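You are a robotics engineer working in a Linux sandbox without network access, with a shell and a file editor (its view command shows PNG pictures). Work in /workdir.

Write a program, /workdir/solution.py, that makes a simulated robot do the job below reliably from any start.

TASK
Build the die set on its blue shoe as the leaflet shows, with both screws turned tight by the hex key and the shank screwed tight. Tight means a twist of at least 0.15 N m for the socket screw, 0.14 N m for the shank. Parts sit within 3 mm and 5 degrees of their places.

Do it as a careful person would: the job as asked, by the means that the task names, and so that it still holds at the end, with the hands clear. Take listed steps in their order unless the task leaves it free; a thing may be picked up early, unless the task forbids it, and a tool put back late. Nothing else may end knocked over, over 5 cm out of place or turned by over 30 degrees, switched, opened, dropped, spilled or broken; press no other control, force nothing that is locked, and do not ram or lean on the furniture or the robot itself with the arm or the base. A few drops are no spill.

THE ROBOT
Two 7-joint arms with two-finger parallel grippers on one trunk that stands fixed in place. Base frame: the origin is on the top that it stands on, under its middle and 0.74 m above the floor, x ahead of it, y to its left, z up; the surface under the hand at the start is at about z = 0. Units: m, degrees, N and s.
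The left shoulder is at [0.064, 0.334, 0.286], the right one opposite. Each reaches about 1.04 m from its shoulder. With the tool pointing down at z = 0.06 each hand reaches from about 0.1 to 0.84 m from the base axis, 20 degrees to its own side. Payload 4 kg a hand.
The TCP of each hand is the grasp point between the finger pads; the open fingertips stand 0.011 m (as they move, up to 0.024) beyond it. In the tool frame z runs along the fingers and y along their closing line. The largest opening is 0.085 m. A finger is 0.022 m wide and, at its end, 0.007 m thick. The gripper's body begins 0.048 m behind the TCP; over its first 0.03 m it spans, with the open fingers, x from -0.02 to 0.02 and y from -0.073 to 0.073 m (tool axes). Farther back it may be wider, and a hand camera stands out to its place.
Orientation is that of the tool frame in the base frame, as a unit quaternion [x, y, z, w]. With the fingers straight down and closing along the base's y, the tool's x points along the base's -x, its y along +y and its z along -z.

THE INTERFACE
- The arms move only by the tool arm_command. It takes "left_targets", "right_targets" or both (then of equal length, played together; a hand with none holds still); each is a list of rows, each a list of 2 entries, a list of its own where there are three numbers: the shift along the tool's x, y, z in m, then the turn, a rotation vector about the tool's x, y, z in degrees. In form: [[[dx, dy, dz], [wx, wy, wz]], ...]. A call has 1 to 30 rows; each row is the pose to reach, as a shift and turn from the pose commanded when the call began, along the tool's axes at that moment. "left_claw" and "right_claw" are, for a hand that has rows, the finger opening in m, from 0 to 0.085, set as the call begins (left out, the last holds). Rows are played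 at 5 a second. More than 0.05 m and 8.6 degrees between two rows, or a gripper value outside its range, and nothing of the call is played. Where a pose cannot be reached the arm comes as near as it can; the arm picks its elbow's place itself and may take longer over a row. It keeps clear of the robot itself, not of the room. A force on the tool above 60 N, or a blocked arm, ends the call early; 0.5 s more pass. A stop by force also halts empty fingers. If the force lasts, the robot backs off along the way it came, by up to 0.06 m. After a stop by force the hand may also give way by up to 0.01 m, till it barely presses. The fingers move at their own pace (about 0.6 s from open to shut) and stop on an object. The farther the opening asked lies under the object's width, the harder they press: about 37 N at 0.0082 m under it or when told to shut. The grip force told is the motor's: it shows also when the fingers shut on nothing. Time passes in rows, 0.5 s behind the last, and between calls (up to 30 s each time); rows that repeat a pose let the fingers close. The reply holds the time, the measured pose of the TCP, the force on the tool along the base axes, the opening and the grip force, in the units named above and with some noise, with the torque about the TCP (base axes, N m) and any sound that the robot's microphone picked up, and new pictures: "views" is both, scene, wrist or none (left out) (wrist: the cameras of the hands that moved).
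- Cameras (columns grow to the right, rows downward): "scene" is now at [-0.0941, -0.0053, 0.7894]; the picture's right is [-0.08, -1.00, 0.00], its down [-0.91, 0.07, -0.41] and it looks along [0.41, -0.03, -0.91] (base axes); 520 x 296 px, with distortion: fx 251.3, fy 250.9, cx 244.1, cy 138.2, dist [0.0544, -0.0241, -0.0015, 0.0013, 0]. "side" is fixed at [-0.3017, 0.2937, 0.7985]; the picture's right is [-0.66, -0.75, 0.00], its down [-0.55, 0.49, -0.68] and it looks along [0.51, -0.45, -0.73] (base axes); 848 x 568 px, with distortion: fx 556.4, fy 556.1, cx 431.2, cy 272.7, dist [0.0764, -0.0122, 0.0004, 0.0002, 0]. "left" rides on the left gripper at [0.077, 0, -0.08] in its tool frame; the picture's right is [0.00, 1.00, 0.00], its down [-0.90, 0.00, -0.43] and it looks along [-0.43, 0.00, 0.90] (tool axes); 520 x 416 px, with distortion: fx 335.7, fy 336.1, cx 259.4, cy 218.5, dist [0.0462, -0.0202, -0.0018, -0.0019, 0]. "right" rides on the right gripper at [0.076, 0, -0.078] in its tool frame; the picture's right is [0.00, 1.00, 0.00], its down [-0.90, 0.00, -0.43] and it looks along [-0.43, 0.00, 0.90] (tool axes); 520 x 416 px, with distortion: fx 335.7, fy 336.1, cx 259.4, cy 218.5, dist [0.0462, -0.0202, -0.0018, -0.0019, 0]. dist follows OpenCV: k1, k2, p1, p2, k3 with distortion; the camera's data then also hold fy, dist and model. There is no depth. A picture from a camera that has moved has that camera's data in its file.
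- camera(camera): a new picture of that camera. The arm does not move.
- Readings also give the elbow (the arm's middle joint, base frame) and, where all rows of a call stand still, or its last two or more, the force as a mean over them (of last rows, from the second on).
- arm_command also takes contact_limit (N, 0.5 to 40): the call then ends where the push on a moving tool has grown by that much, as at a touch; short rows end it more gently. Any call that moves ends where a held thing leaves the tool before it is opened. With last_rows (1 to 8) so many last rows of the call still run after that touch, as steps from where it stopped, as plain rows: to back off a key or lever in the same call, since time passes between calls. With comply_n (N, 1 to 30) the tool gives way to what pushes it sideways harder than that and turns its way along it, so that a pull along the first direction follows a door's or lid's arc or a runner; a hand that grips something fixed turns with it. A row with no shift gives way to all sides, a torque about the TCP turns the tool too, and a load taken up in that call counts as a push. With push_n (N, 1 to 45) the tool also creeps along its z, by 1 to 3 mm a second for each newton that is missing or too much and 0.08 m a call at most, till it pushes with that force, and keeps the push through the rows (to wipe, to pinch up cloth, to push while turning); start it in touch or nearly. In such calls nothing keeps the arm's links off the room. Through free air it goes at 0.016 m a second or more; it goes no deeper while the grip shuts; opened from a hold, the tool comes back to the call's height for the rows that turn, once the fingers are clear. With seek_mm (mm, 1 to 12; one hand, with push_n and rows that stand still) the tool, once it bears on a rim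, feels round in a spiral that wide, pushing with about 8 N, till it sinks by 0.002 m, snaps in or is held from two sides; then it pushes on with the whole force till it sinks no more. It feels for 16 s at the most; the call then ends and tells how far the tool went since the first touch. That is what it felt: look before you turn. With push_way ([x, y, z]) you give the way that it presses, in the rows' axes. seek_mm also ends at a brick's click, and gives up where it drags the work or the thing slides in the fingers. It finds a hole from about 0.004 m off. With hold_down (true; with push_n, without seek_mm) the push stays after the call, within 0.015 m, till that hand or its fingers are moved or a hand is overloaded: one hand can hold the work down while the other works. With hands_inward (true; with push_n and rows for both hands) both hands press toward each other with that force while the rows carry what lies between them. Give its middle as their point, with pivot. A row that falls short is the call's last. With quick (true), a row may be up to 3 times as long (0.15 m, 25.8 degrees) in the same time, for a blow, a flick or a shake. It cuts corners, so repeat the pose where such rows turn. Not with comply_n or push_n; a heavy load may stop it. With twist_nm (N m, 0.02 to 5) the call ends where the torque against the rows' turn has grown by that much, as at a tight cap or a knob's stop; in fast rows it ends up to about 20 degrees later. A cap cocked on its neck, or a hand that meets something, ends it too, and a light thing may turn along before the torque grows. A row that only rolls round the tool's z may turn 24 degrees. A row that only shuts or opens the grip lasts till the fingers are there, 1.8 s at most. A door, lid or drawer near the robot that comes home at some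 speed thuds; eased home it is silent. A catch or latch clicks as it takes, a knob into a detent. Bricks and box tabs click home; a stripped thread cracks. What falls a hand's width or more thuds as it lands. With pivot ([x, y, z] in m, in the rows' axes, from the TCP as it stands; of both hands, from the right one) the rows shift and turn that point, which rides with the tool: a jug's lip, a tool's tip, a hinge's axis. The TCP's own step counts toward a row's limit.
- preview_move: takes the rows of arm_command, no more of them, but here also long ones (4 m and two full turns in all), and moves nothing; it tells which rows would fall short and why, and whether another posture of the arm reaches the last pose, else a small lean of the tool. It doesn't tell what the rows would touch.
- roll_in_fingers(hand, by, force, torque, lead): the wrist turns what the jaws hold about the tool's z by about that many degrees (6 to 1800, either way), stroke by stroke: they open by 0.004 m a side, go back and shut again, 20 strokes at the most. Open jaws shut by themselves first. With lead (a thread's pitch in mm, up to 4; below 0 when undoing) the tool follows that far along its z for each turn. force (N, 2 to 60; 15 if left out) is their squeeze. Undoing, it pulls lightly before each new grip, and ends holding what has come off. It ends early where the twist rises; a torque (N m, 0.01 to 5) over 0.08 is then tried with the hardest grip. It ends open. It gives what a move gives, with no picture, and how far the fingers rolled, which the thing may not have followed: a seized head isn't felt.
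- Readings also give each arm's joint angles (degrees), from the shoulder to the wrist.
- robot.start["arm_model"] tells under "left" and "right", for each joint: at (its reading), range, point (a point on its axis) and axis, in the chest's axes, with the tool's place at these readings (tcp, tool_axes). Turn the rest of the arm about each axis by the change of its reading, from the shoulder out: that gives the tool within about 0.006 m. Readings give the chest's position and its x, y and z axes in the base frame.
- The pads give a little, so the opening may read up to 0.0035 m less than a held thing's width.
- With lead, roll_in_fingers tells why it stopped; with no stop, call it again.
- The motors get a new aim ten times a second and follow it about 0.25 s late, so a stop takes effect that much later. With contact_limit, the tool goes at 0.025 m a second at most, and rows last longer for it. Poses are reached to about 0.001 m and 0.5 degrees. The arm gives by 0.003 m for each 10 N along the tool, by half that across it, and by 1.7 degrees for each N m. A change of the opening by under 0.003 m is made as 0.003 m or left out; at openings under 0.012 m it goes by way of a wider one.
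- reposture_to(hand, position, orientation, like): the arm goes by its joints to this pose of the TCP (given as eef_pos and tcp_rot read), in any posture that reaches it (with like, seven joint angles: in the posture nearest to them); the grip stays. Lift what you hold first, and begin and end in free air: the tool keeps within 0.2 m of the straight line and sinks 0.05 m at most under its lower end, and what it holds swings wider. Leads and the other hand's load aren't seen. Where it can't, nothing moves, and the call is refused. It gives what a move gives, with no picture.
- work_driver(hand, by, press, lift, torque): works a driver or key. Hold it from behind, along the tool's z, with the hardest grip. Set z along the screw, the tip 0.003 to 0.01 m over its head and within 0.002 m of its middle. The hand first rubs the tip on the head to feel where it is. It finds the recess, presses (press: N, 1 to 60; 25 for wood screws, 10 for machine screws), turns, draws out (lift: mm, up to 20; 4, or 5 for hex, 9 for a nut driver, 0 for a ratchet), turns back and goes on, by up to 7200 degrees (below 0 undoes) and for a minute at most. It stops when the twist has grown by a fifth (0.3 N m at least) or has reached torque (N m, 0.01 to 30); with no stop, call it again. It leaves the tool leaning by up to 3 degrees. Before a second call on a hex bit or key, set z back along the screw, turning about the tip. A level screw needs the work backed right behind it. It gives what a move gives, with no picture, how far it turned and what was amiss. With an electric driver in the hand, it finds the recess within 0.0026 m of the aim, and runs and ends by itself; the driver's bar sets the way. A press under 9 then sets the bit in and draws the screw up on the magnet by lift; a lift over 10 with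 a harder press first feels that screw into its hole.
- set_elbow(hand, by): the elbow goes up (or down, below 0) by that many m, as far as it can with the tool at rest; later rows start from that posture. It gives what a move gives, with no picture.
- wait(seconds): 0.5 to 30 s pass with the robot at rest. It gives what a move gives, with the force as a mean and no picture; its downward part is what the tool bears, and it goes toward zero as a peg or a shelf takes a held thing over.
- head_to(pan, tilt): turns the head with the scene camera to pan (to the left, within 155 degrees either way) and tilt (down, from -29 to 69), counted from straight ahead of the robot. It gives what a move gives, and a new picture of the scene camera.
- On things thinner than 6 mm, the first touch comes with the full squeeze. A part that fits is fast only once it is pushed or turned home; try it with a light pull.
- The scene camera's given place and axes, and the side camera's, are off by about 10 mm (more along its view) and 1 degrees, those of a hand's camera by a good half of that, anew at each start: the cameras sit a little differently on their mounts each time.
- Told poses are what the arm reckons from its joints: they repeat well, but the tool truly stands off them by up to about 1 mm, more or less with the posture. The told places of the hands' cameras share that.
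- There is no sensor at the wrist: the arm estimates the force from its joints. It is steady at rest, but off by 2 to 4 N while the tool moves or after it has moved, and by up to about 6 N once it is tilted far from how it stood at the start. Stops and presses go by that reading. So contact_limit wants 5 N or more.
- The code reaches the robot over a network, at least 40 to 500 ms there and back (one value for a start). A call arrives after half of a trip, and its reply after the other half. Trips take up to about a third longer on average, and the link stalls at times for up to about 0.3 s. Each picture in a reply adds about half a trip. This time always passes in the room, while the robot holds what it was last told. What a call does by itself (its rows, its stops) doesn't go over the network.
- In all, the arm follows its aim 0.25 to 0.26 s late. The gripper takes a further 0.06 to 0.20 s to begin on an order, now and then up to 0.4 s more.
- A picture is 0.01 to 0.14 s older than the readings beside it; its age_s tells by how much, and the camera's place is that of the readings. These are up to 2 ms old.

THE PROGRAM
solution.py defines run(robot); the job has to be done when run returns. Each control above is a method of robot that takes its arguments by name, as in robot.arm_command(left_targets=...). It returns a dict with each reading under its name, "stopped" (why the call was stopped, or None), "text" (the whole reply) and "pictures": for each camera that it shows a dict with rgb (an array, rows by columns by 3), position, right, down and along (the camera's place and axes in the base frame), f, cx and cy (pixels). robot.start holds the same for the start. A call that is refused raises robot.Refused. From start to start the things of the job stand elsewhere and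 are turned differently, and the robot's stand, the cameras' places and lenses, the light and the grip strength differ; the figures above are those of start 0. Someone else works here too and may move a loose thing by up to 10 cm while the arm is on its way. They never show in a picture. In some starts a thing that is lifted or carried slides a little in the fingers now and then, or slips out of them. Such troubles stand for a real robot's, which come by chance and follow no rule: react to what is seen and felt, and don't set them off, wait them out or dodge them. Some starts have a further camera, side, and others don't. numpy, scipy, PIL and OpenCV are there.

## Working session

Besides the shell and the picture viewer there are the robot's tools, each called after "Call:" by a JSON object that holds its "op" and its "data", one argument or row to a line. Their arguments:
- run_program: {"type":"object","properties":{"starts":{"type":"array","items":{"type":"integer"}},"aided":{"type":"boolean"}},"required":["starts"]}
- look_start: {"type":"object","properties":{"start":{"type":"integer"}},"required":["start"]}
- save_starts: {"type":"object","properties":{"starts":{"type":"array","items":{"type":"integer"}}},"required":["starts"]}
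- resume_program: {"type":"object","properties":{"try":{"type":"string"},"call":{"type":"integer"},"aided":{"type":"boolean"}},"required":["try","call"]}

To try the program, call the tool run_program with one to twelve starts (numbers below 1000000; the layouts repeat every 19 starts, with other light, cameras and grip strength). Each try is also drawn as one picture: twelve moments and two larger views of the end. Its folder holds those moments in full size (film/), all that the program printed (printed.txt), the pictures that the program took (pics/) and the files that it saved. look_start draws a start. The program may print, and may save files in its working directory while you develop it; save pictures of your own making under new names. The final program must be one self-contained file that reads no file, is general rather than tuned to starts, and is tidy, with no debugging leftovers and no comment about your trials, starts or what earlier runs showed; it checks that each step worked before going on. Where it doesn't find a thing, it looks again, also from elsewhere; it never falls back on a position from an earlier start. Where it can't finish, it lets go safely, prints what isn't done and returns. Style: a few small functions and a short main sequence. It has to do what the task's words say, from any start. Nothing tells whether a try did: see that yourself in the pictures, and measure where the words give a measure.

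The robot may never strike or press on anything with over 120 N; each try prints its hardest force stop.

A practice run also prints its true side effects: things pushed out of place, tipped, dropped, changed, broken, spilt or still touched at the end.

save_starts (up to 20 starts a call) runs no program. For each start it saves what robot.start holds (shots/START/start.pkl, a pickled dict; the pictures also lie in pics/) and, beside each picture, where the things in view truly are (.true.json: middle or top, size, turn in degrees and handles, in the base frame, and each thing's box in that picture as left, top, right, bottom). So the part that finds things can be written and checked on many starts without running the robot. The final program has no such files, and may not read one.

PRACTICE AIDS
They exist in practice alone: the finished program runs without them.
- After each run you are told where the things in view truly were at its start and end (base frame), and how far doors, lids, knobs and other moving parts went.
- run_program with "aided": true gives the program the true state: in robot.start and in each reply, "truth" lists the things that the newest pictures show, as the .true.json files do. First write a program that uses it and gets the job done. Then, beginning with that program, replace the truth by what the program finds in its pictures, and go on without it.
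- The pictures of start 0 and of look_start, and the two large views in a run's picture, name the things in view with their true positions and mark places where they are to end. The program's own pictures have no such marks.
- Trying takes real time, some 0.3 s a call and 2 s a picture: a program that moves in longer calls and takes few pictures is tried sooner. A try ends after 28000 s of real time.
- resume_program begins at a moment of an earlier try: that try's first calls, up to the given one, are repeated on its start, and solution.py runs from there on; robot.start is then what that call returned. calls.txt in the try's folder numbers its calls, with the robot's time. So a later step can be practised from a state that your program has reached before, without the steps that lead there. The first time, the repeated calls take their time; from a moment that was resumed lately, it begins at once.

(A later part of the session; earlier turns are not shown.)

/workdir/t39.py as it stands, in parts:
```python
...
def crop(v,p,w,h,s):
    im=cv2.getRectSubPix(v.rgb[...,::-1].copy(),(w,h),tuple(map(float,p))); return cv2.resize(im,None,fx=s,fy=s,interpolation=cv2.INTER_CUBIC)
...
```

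View /workdir/v/eps0.png

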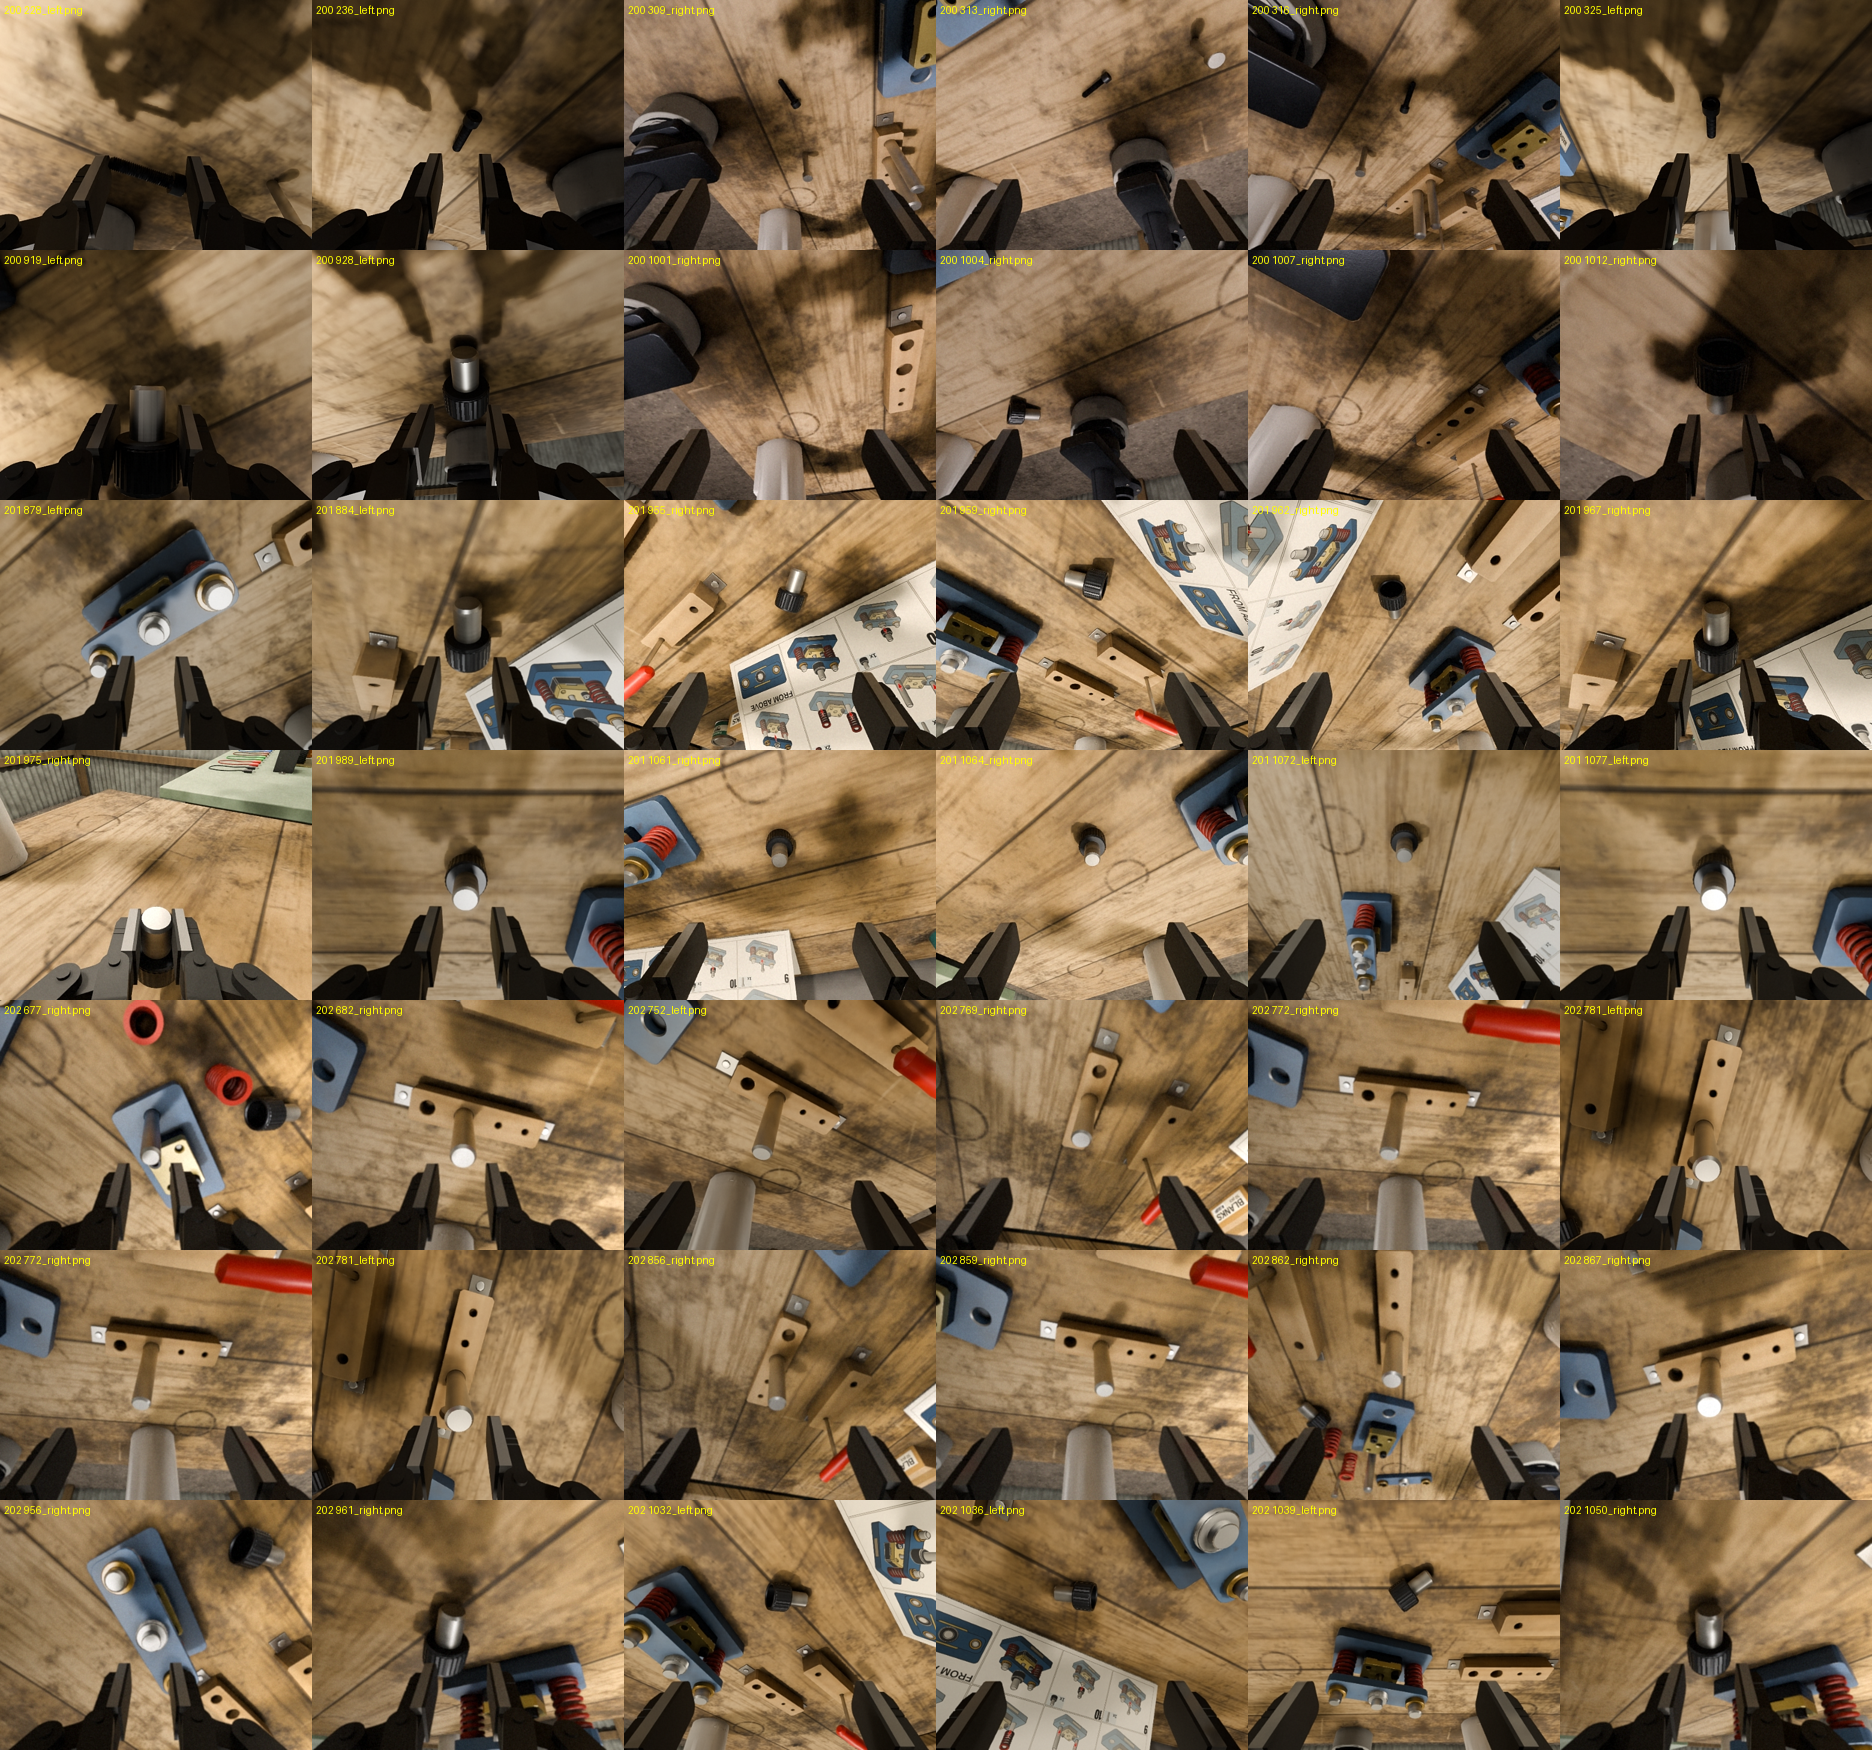

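View /workdir/v/eps1.png

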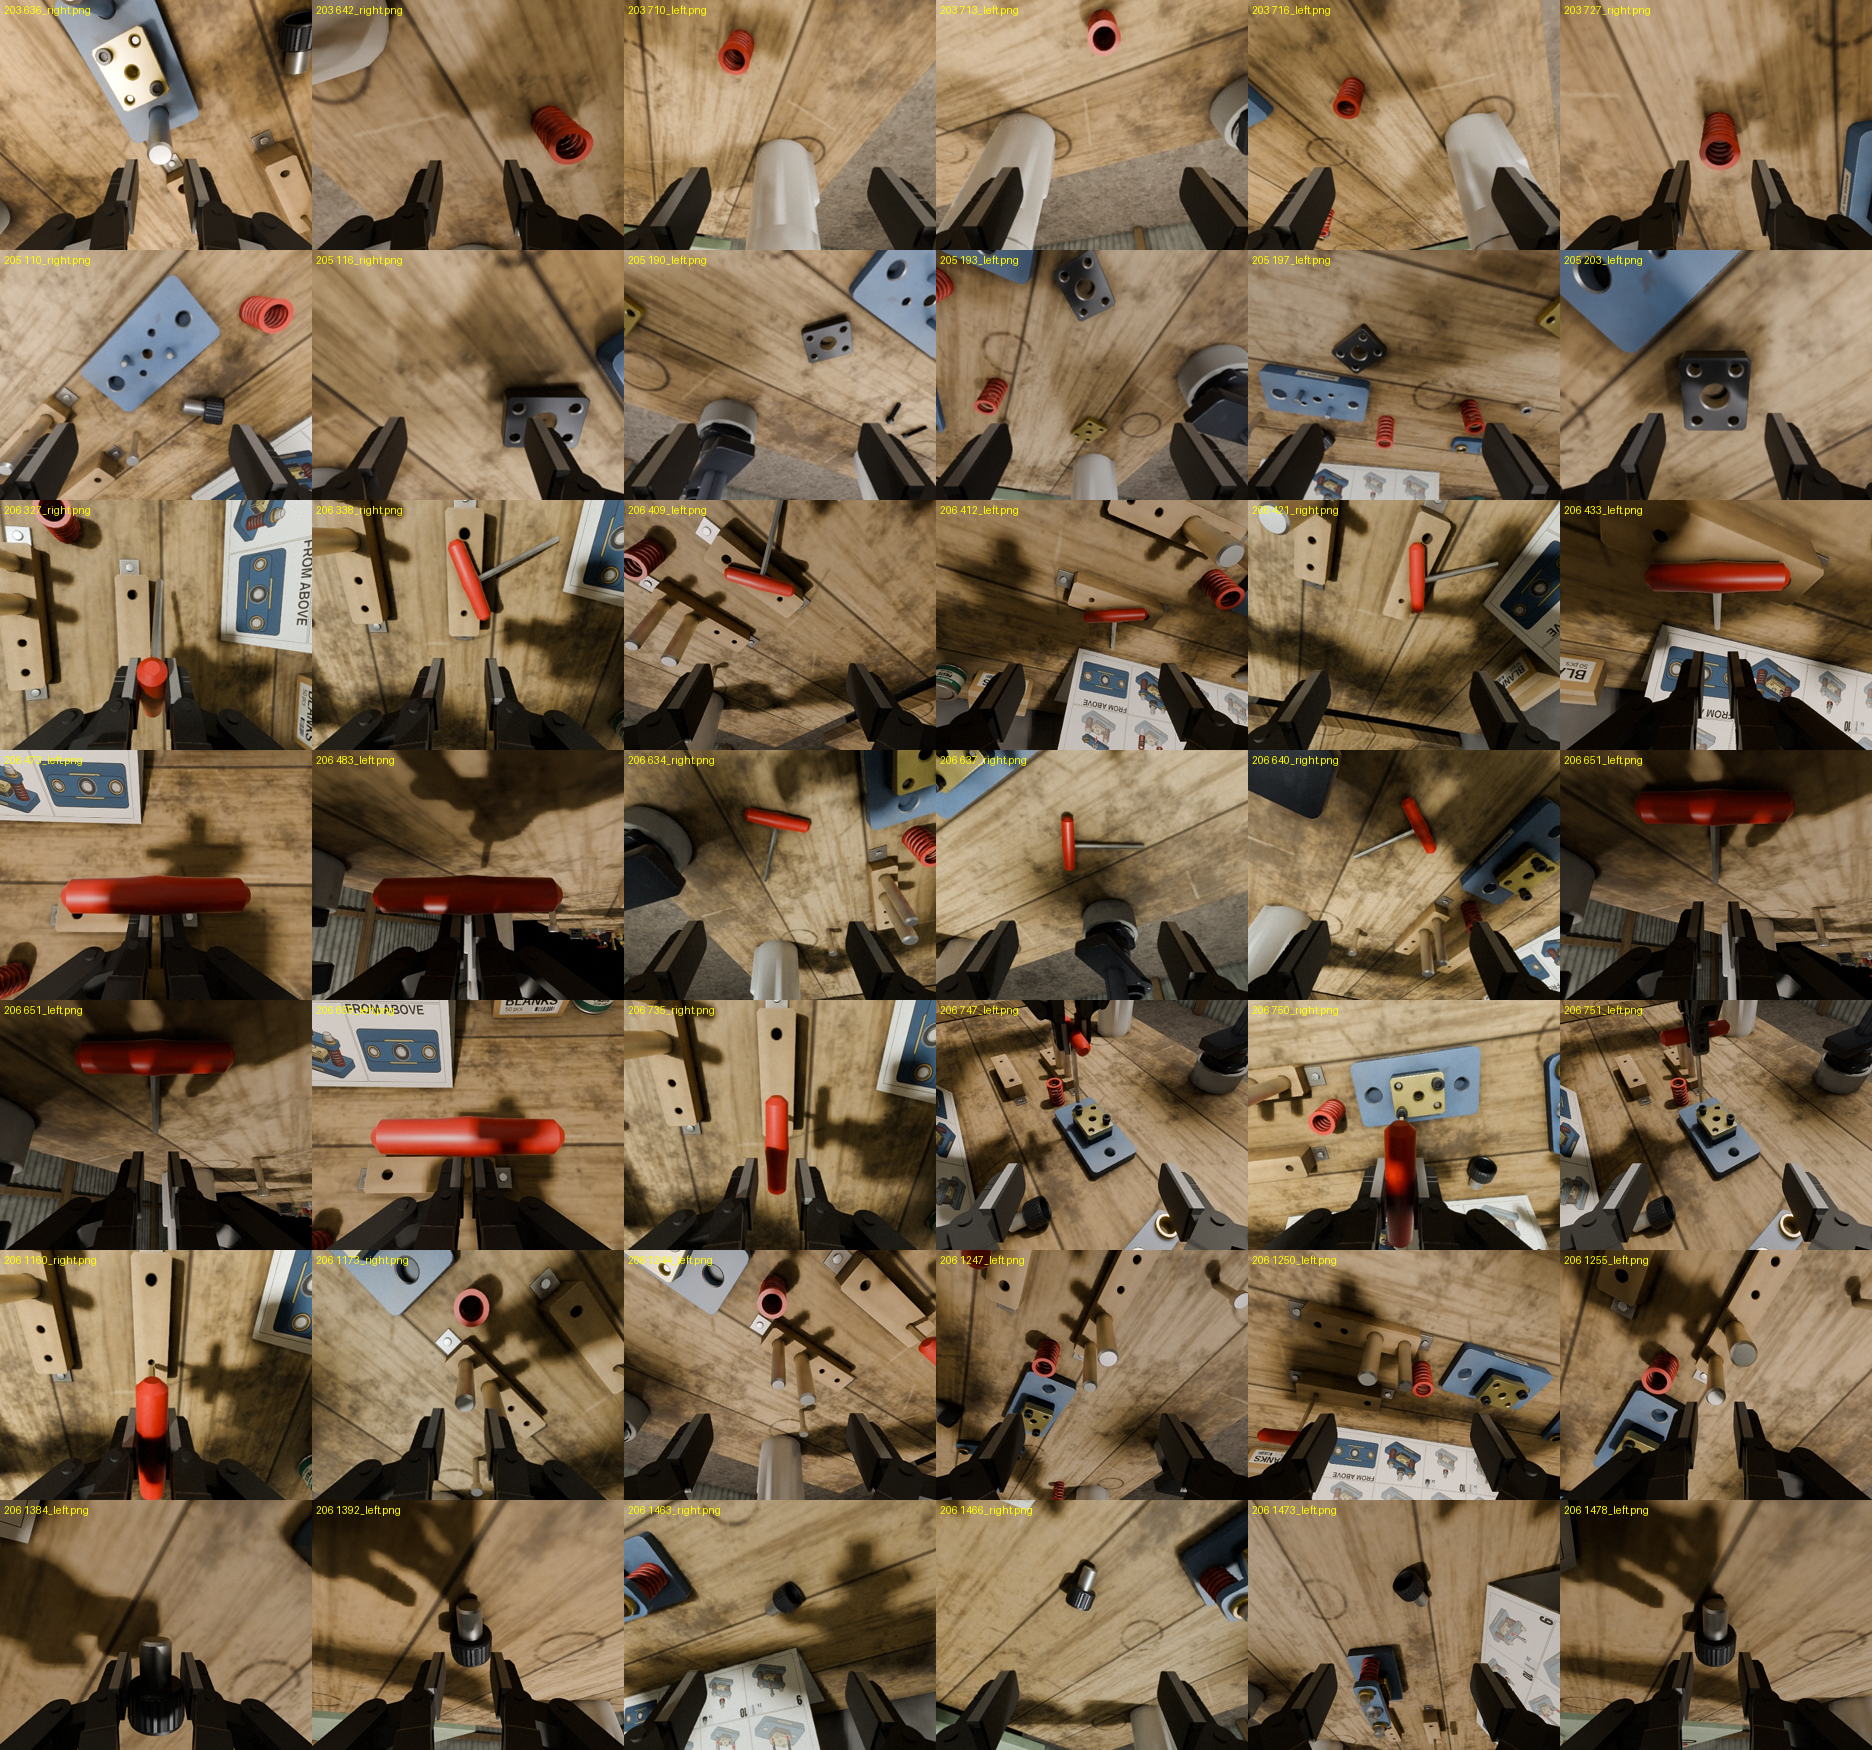

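View /workdir/v/eps3.png

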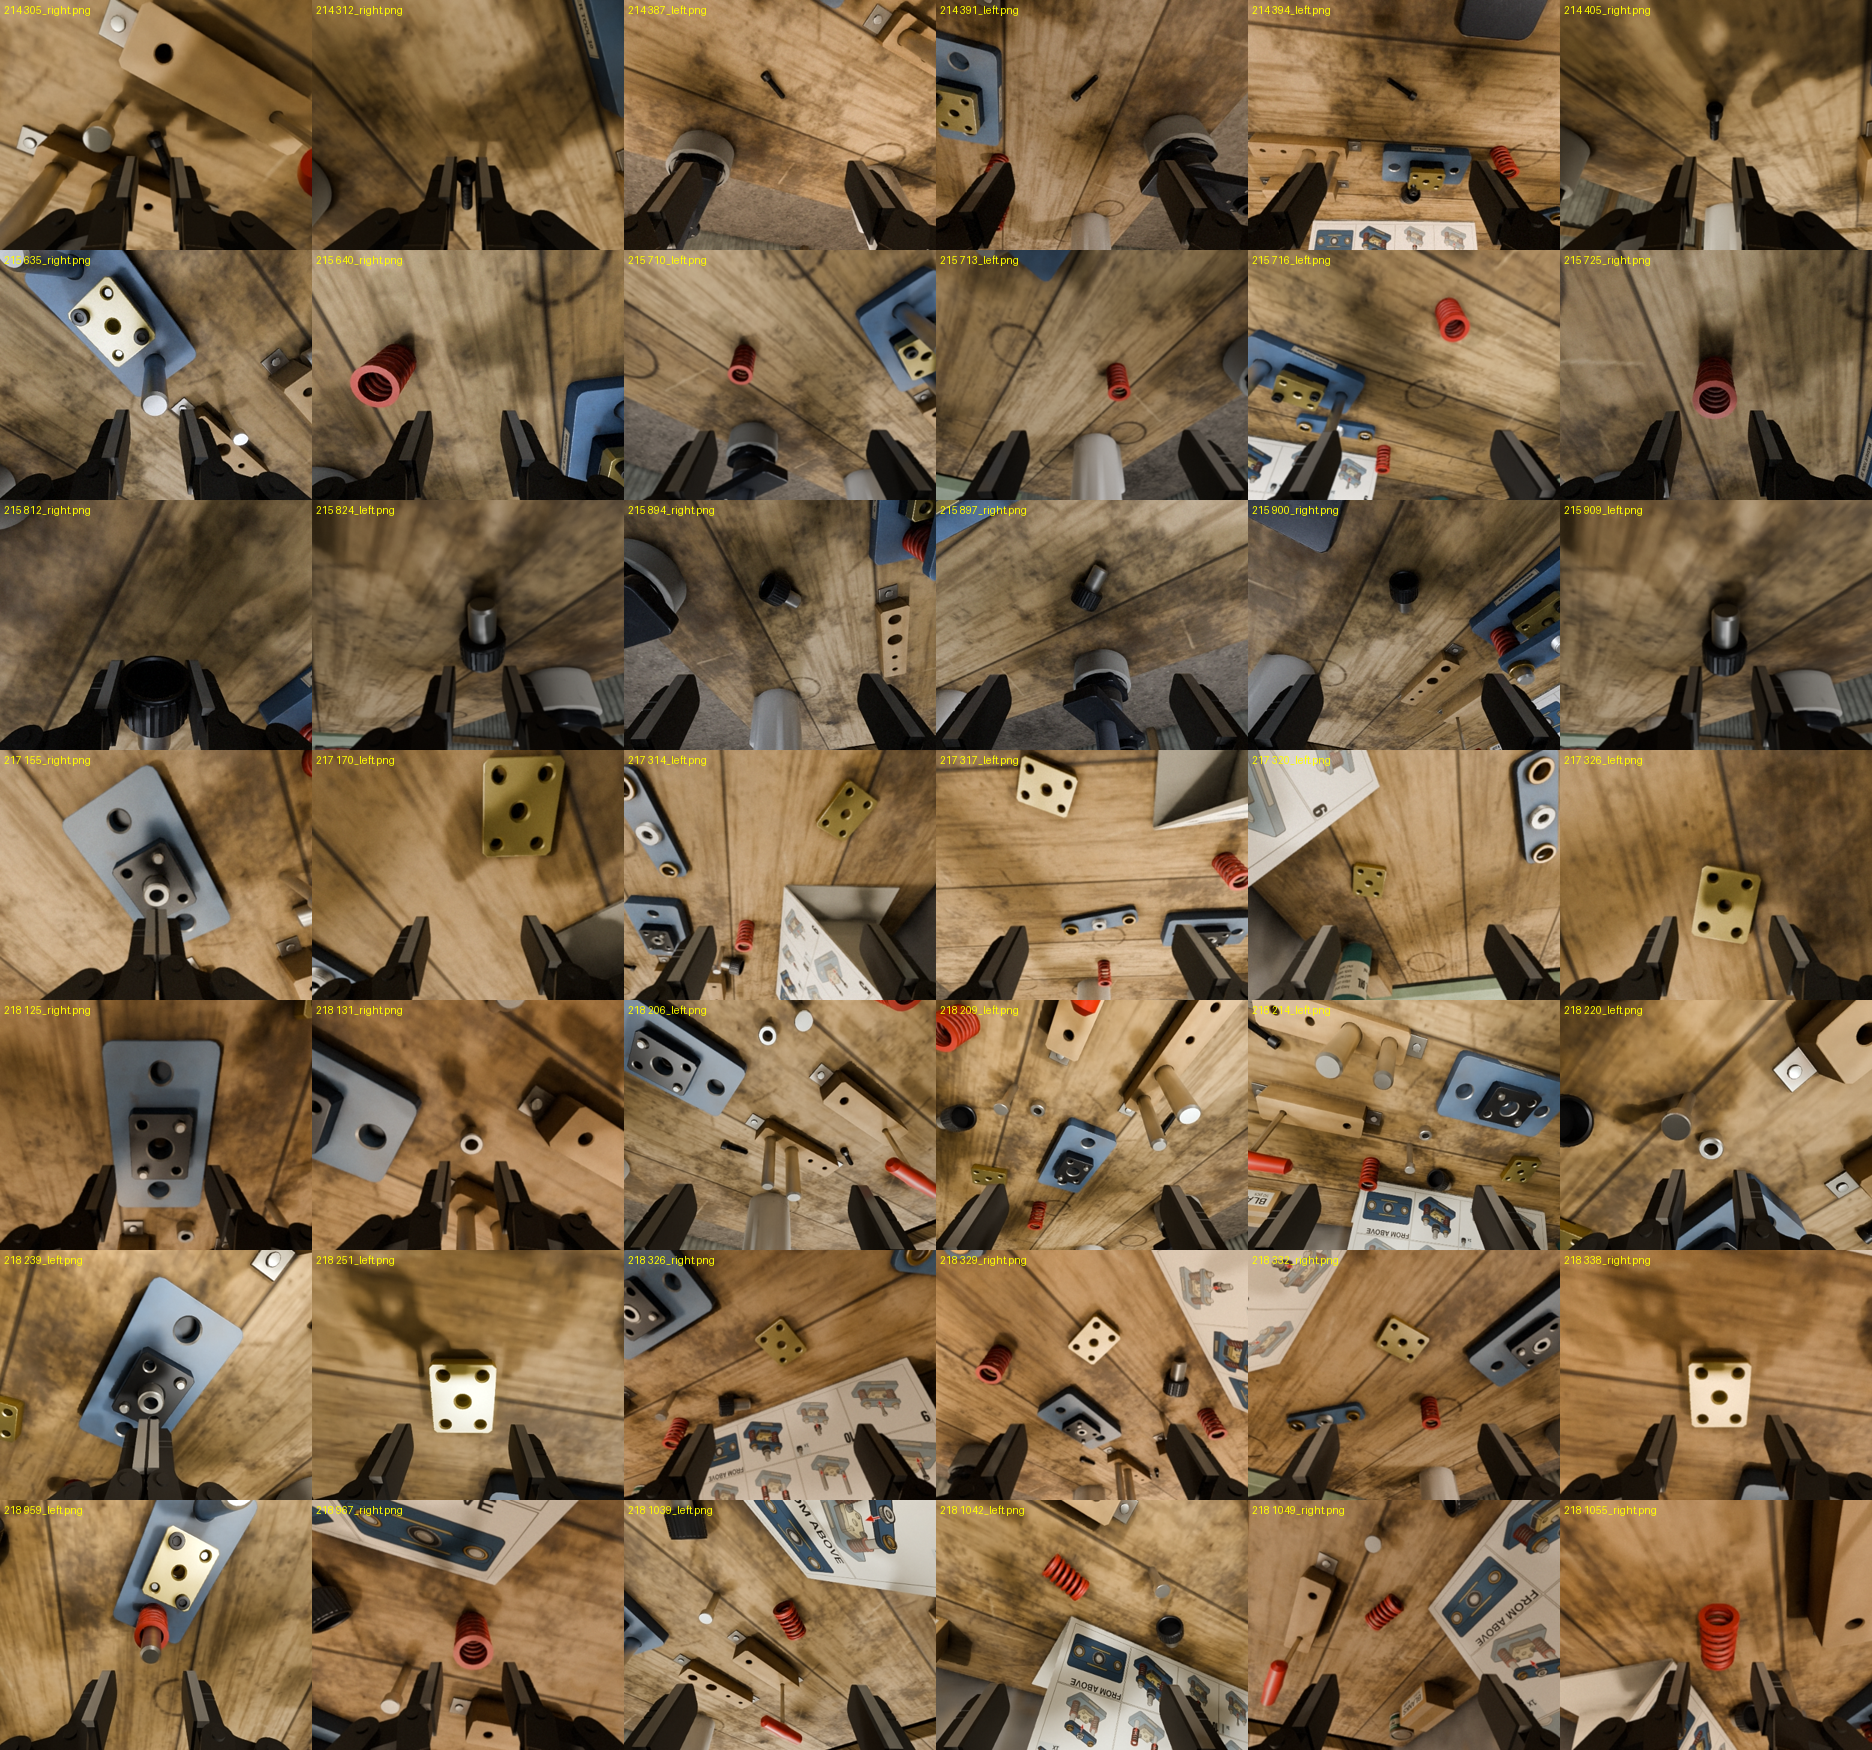

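View /workdir/v/eps4.png

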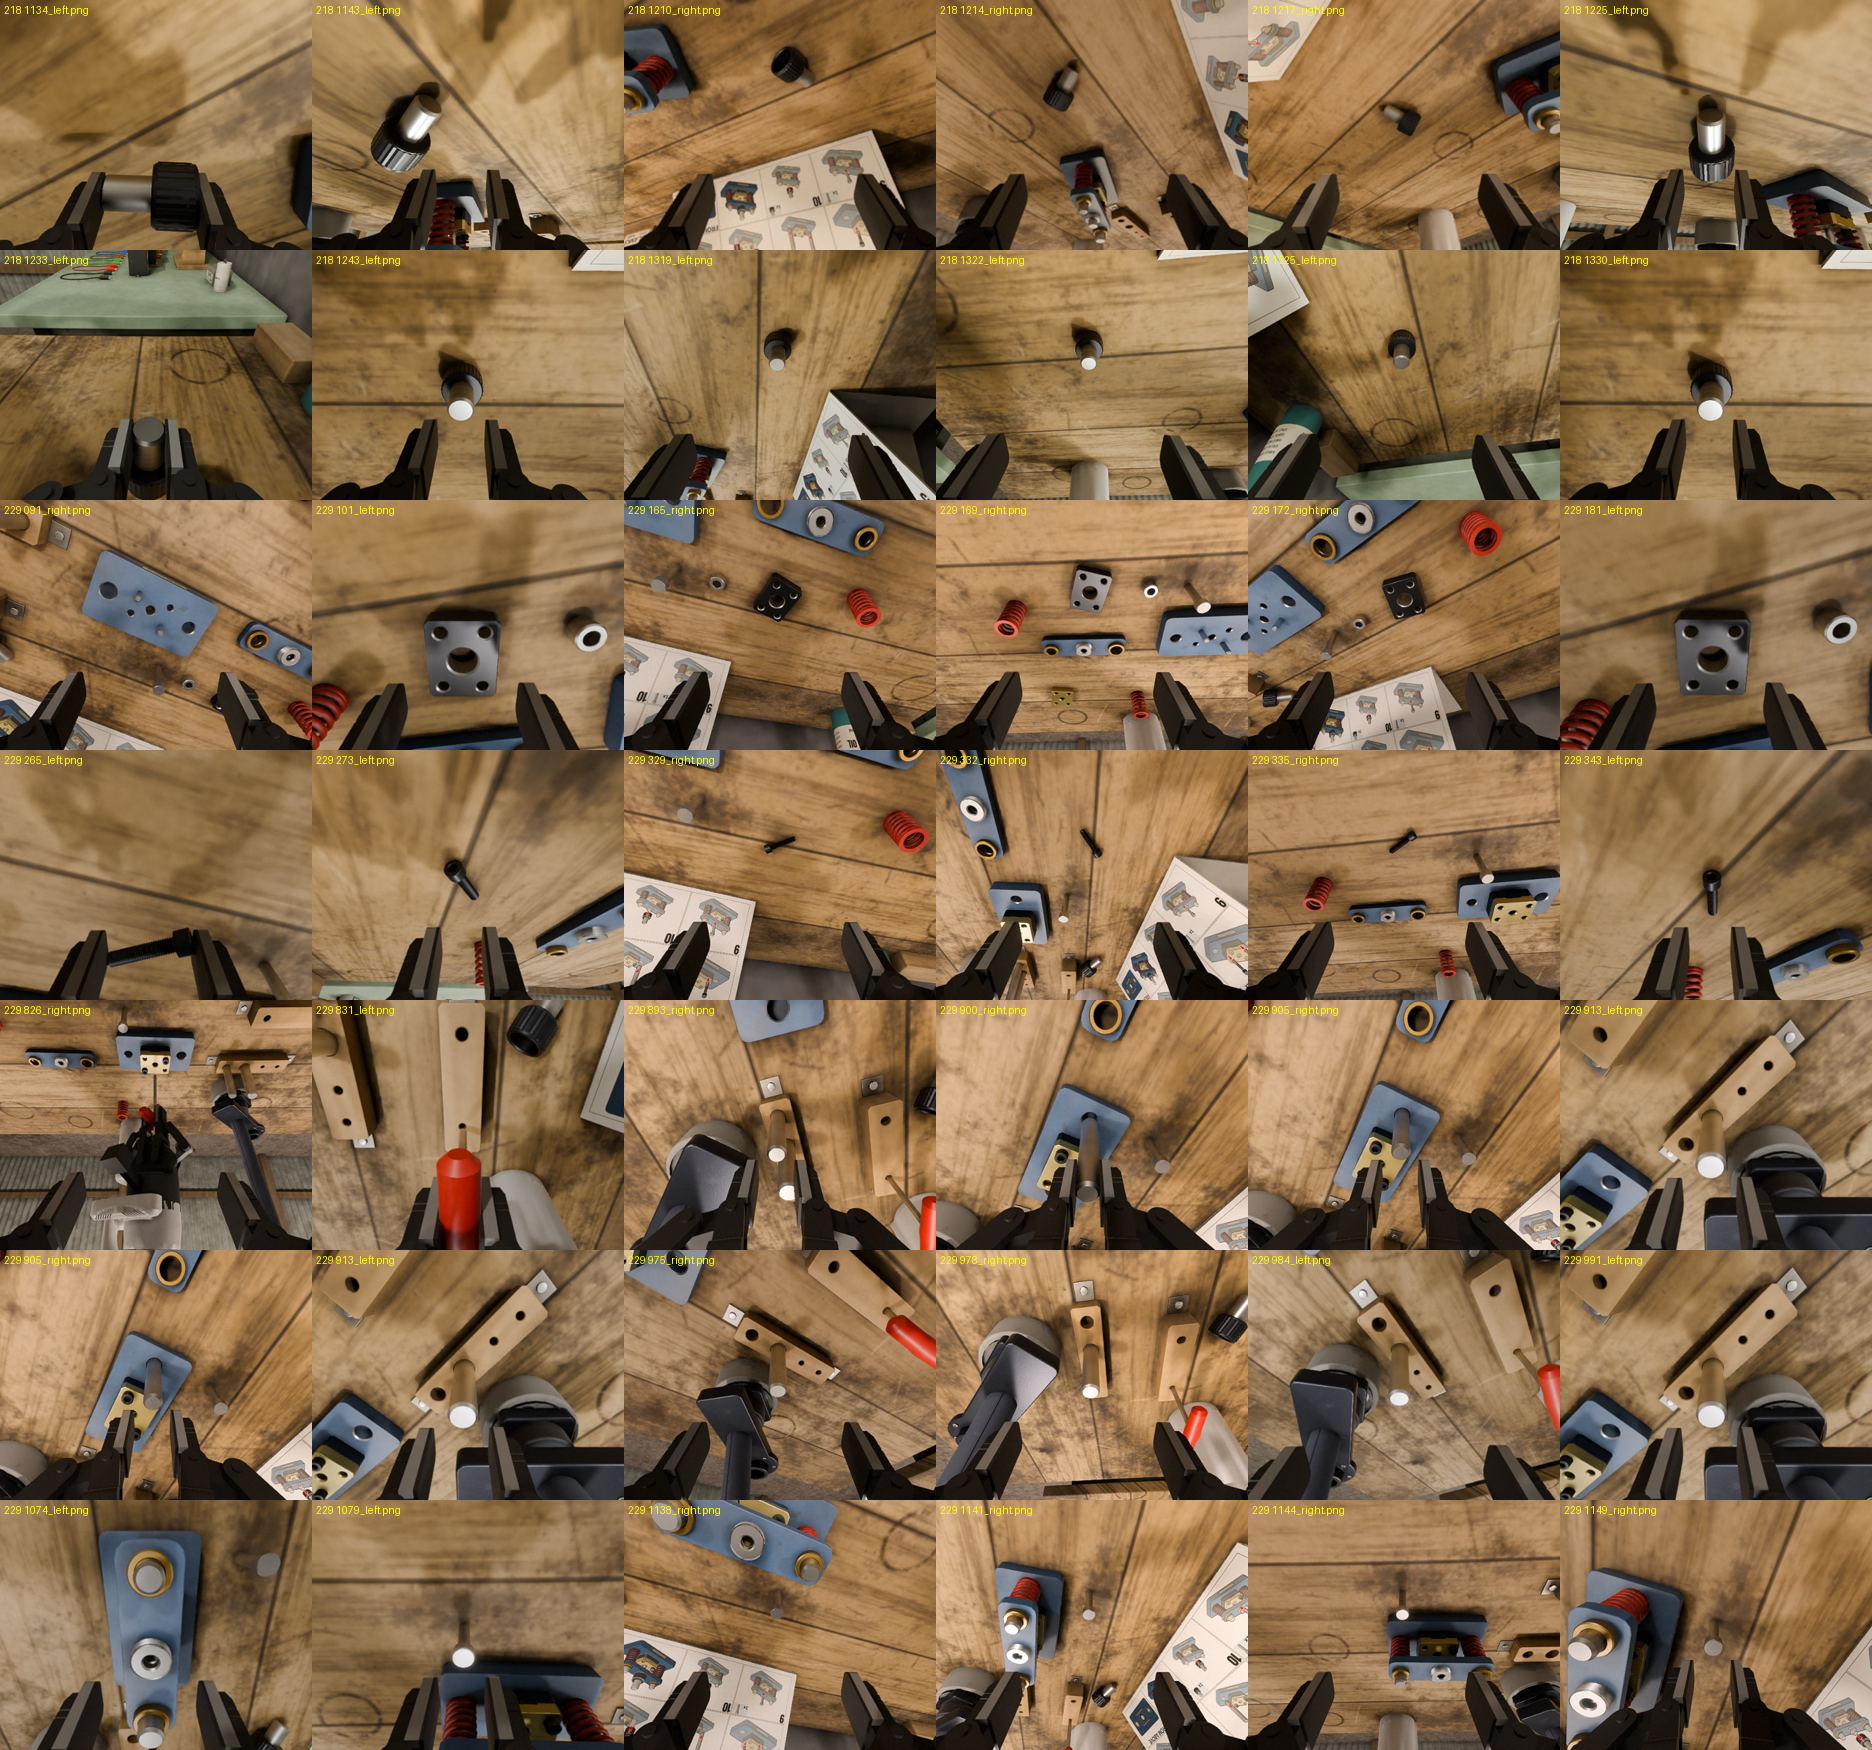

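View /workdir/v/eps2.png

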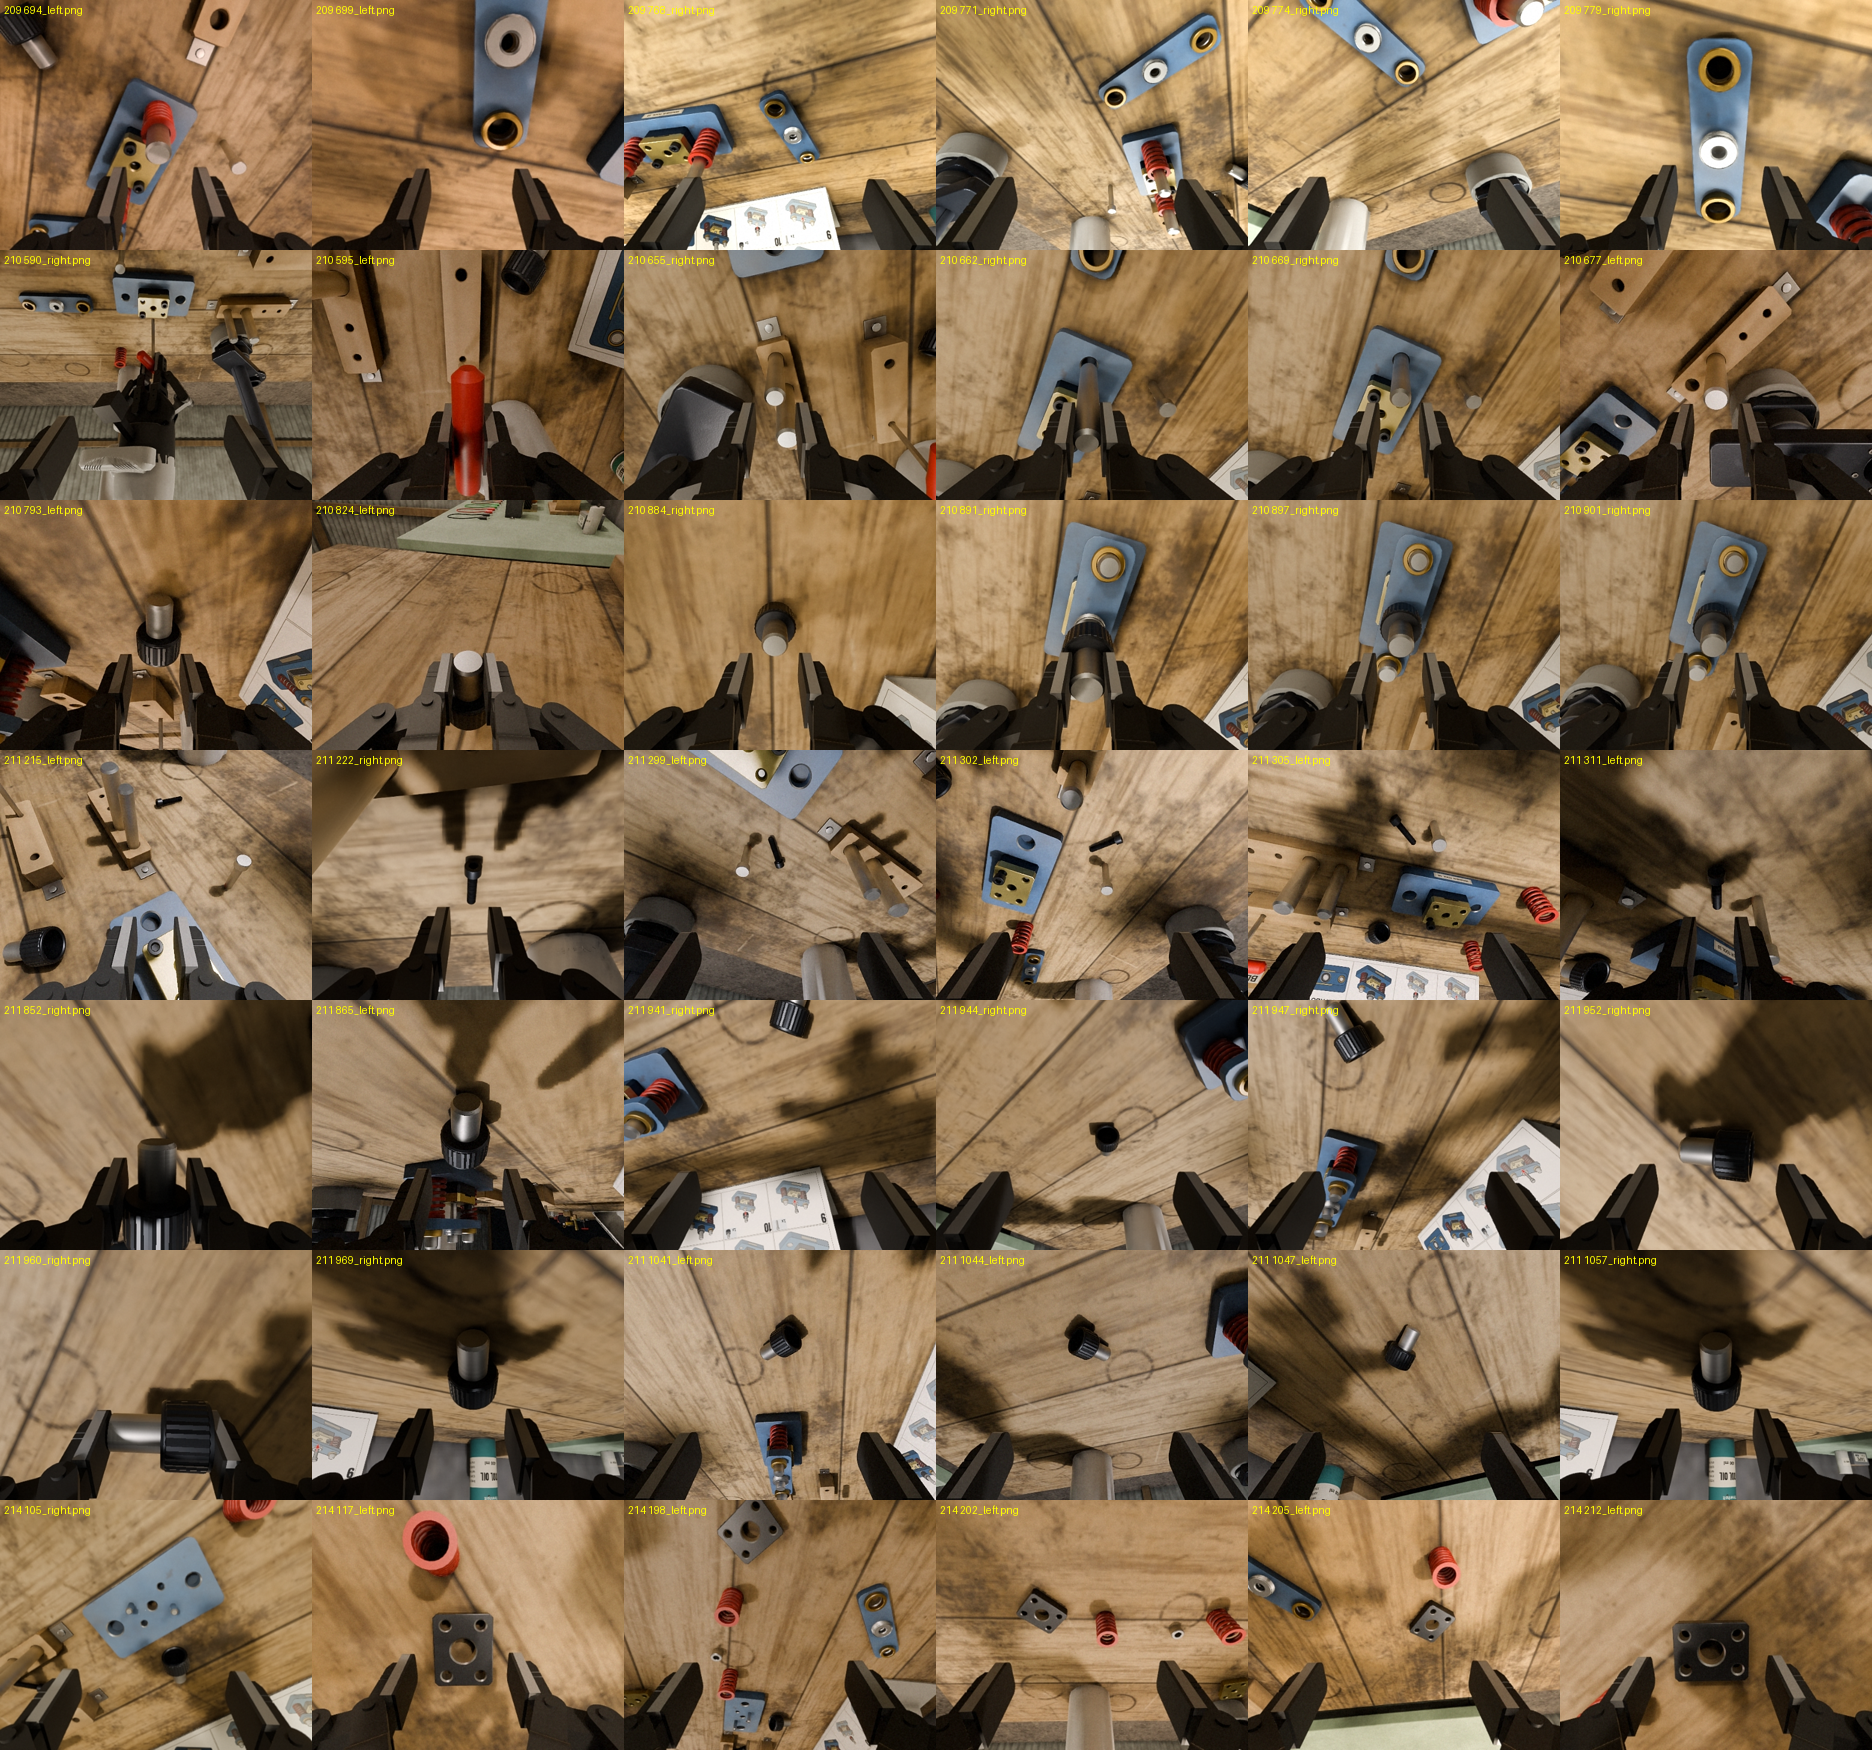

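```bash
cd /workdir; python3 -c "
from PIL import Image
Image.open('v/eps5.png').crop((0,0,1872,750)).save('v/eps5c.png')"; md5sum solution.py runs/03[89]_*/solution.py | cut -c1-32 | sort | uniq -c; grep -nE "open\(|pickle|truth|print\(|TODO|import (os|sys|json)" solution.py; python3 -m py_compile solution.py && echo compiles
```

```text
     25 3f0bfa3e17d48466203d5752bd1b11b4
1587:    print("The arms could not be withdrawn.")
1601:        print(f"Stopped because {trouble}. Not done: {', '.join(left)}.")
compiles
```

View /workdir/v/eps5c.png

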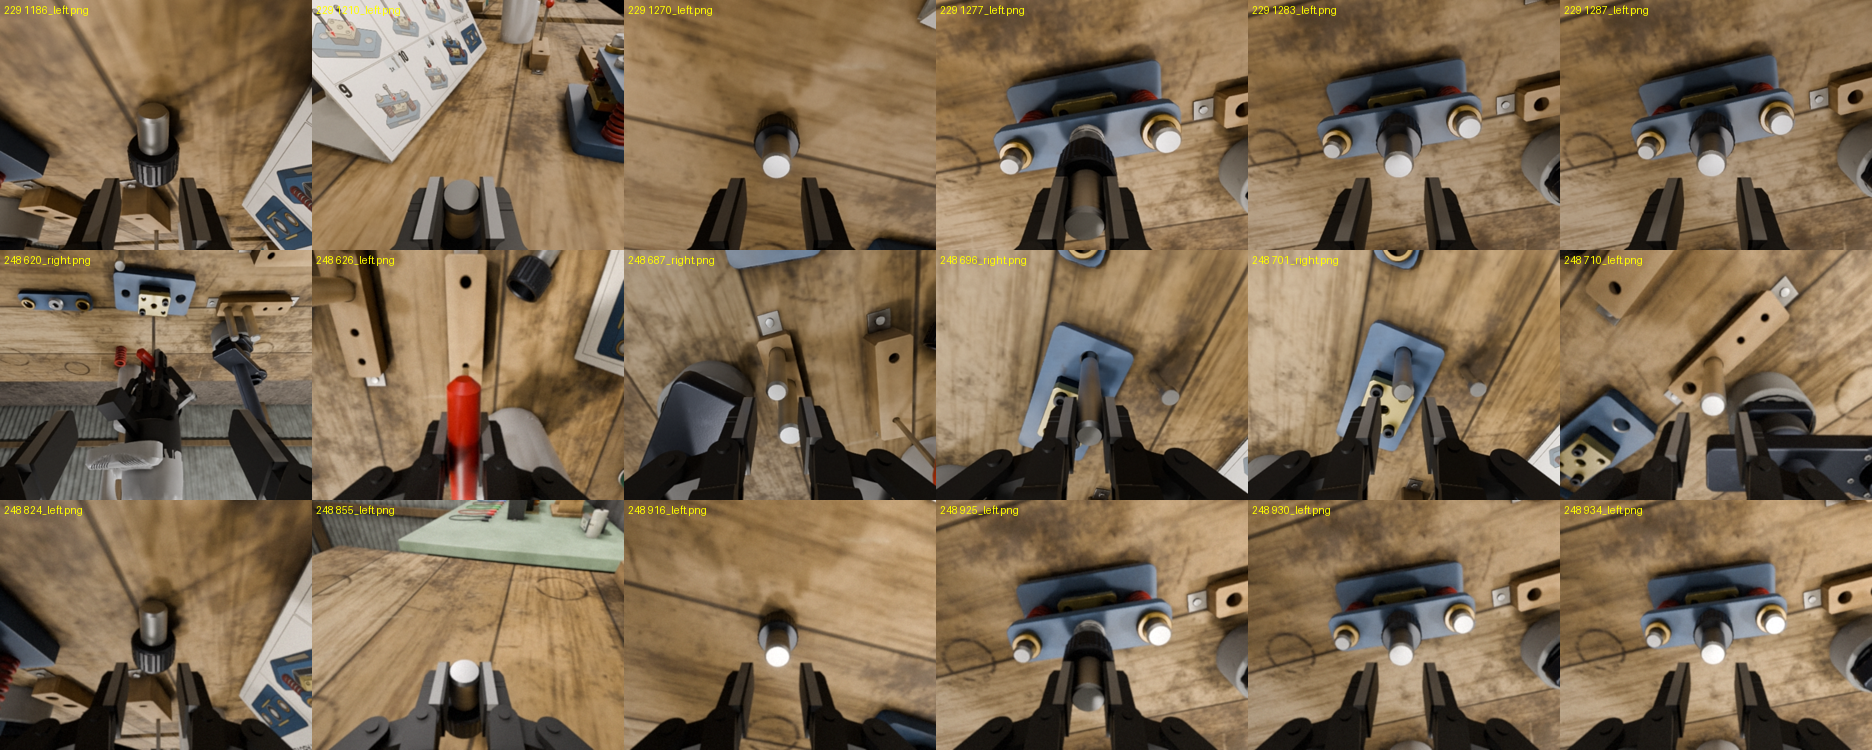

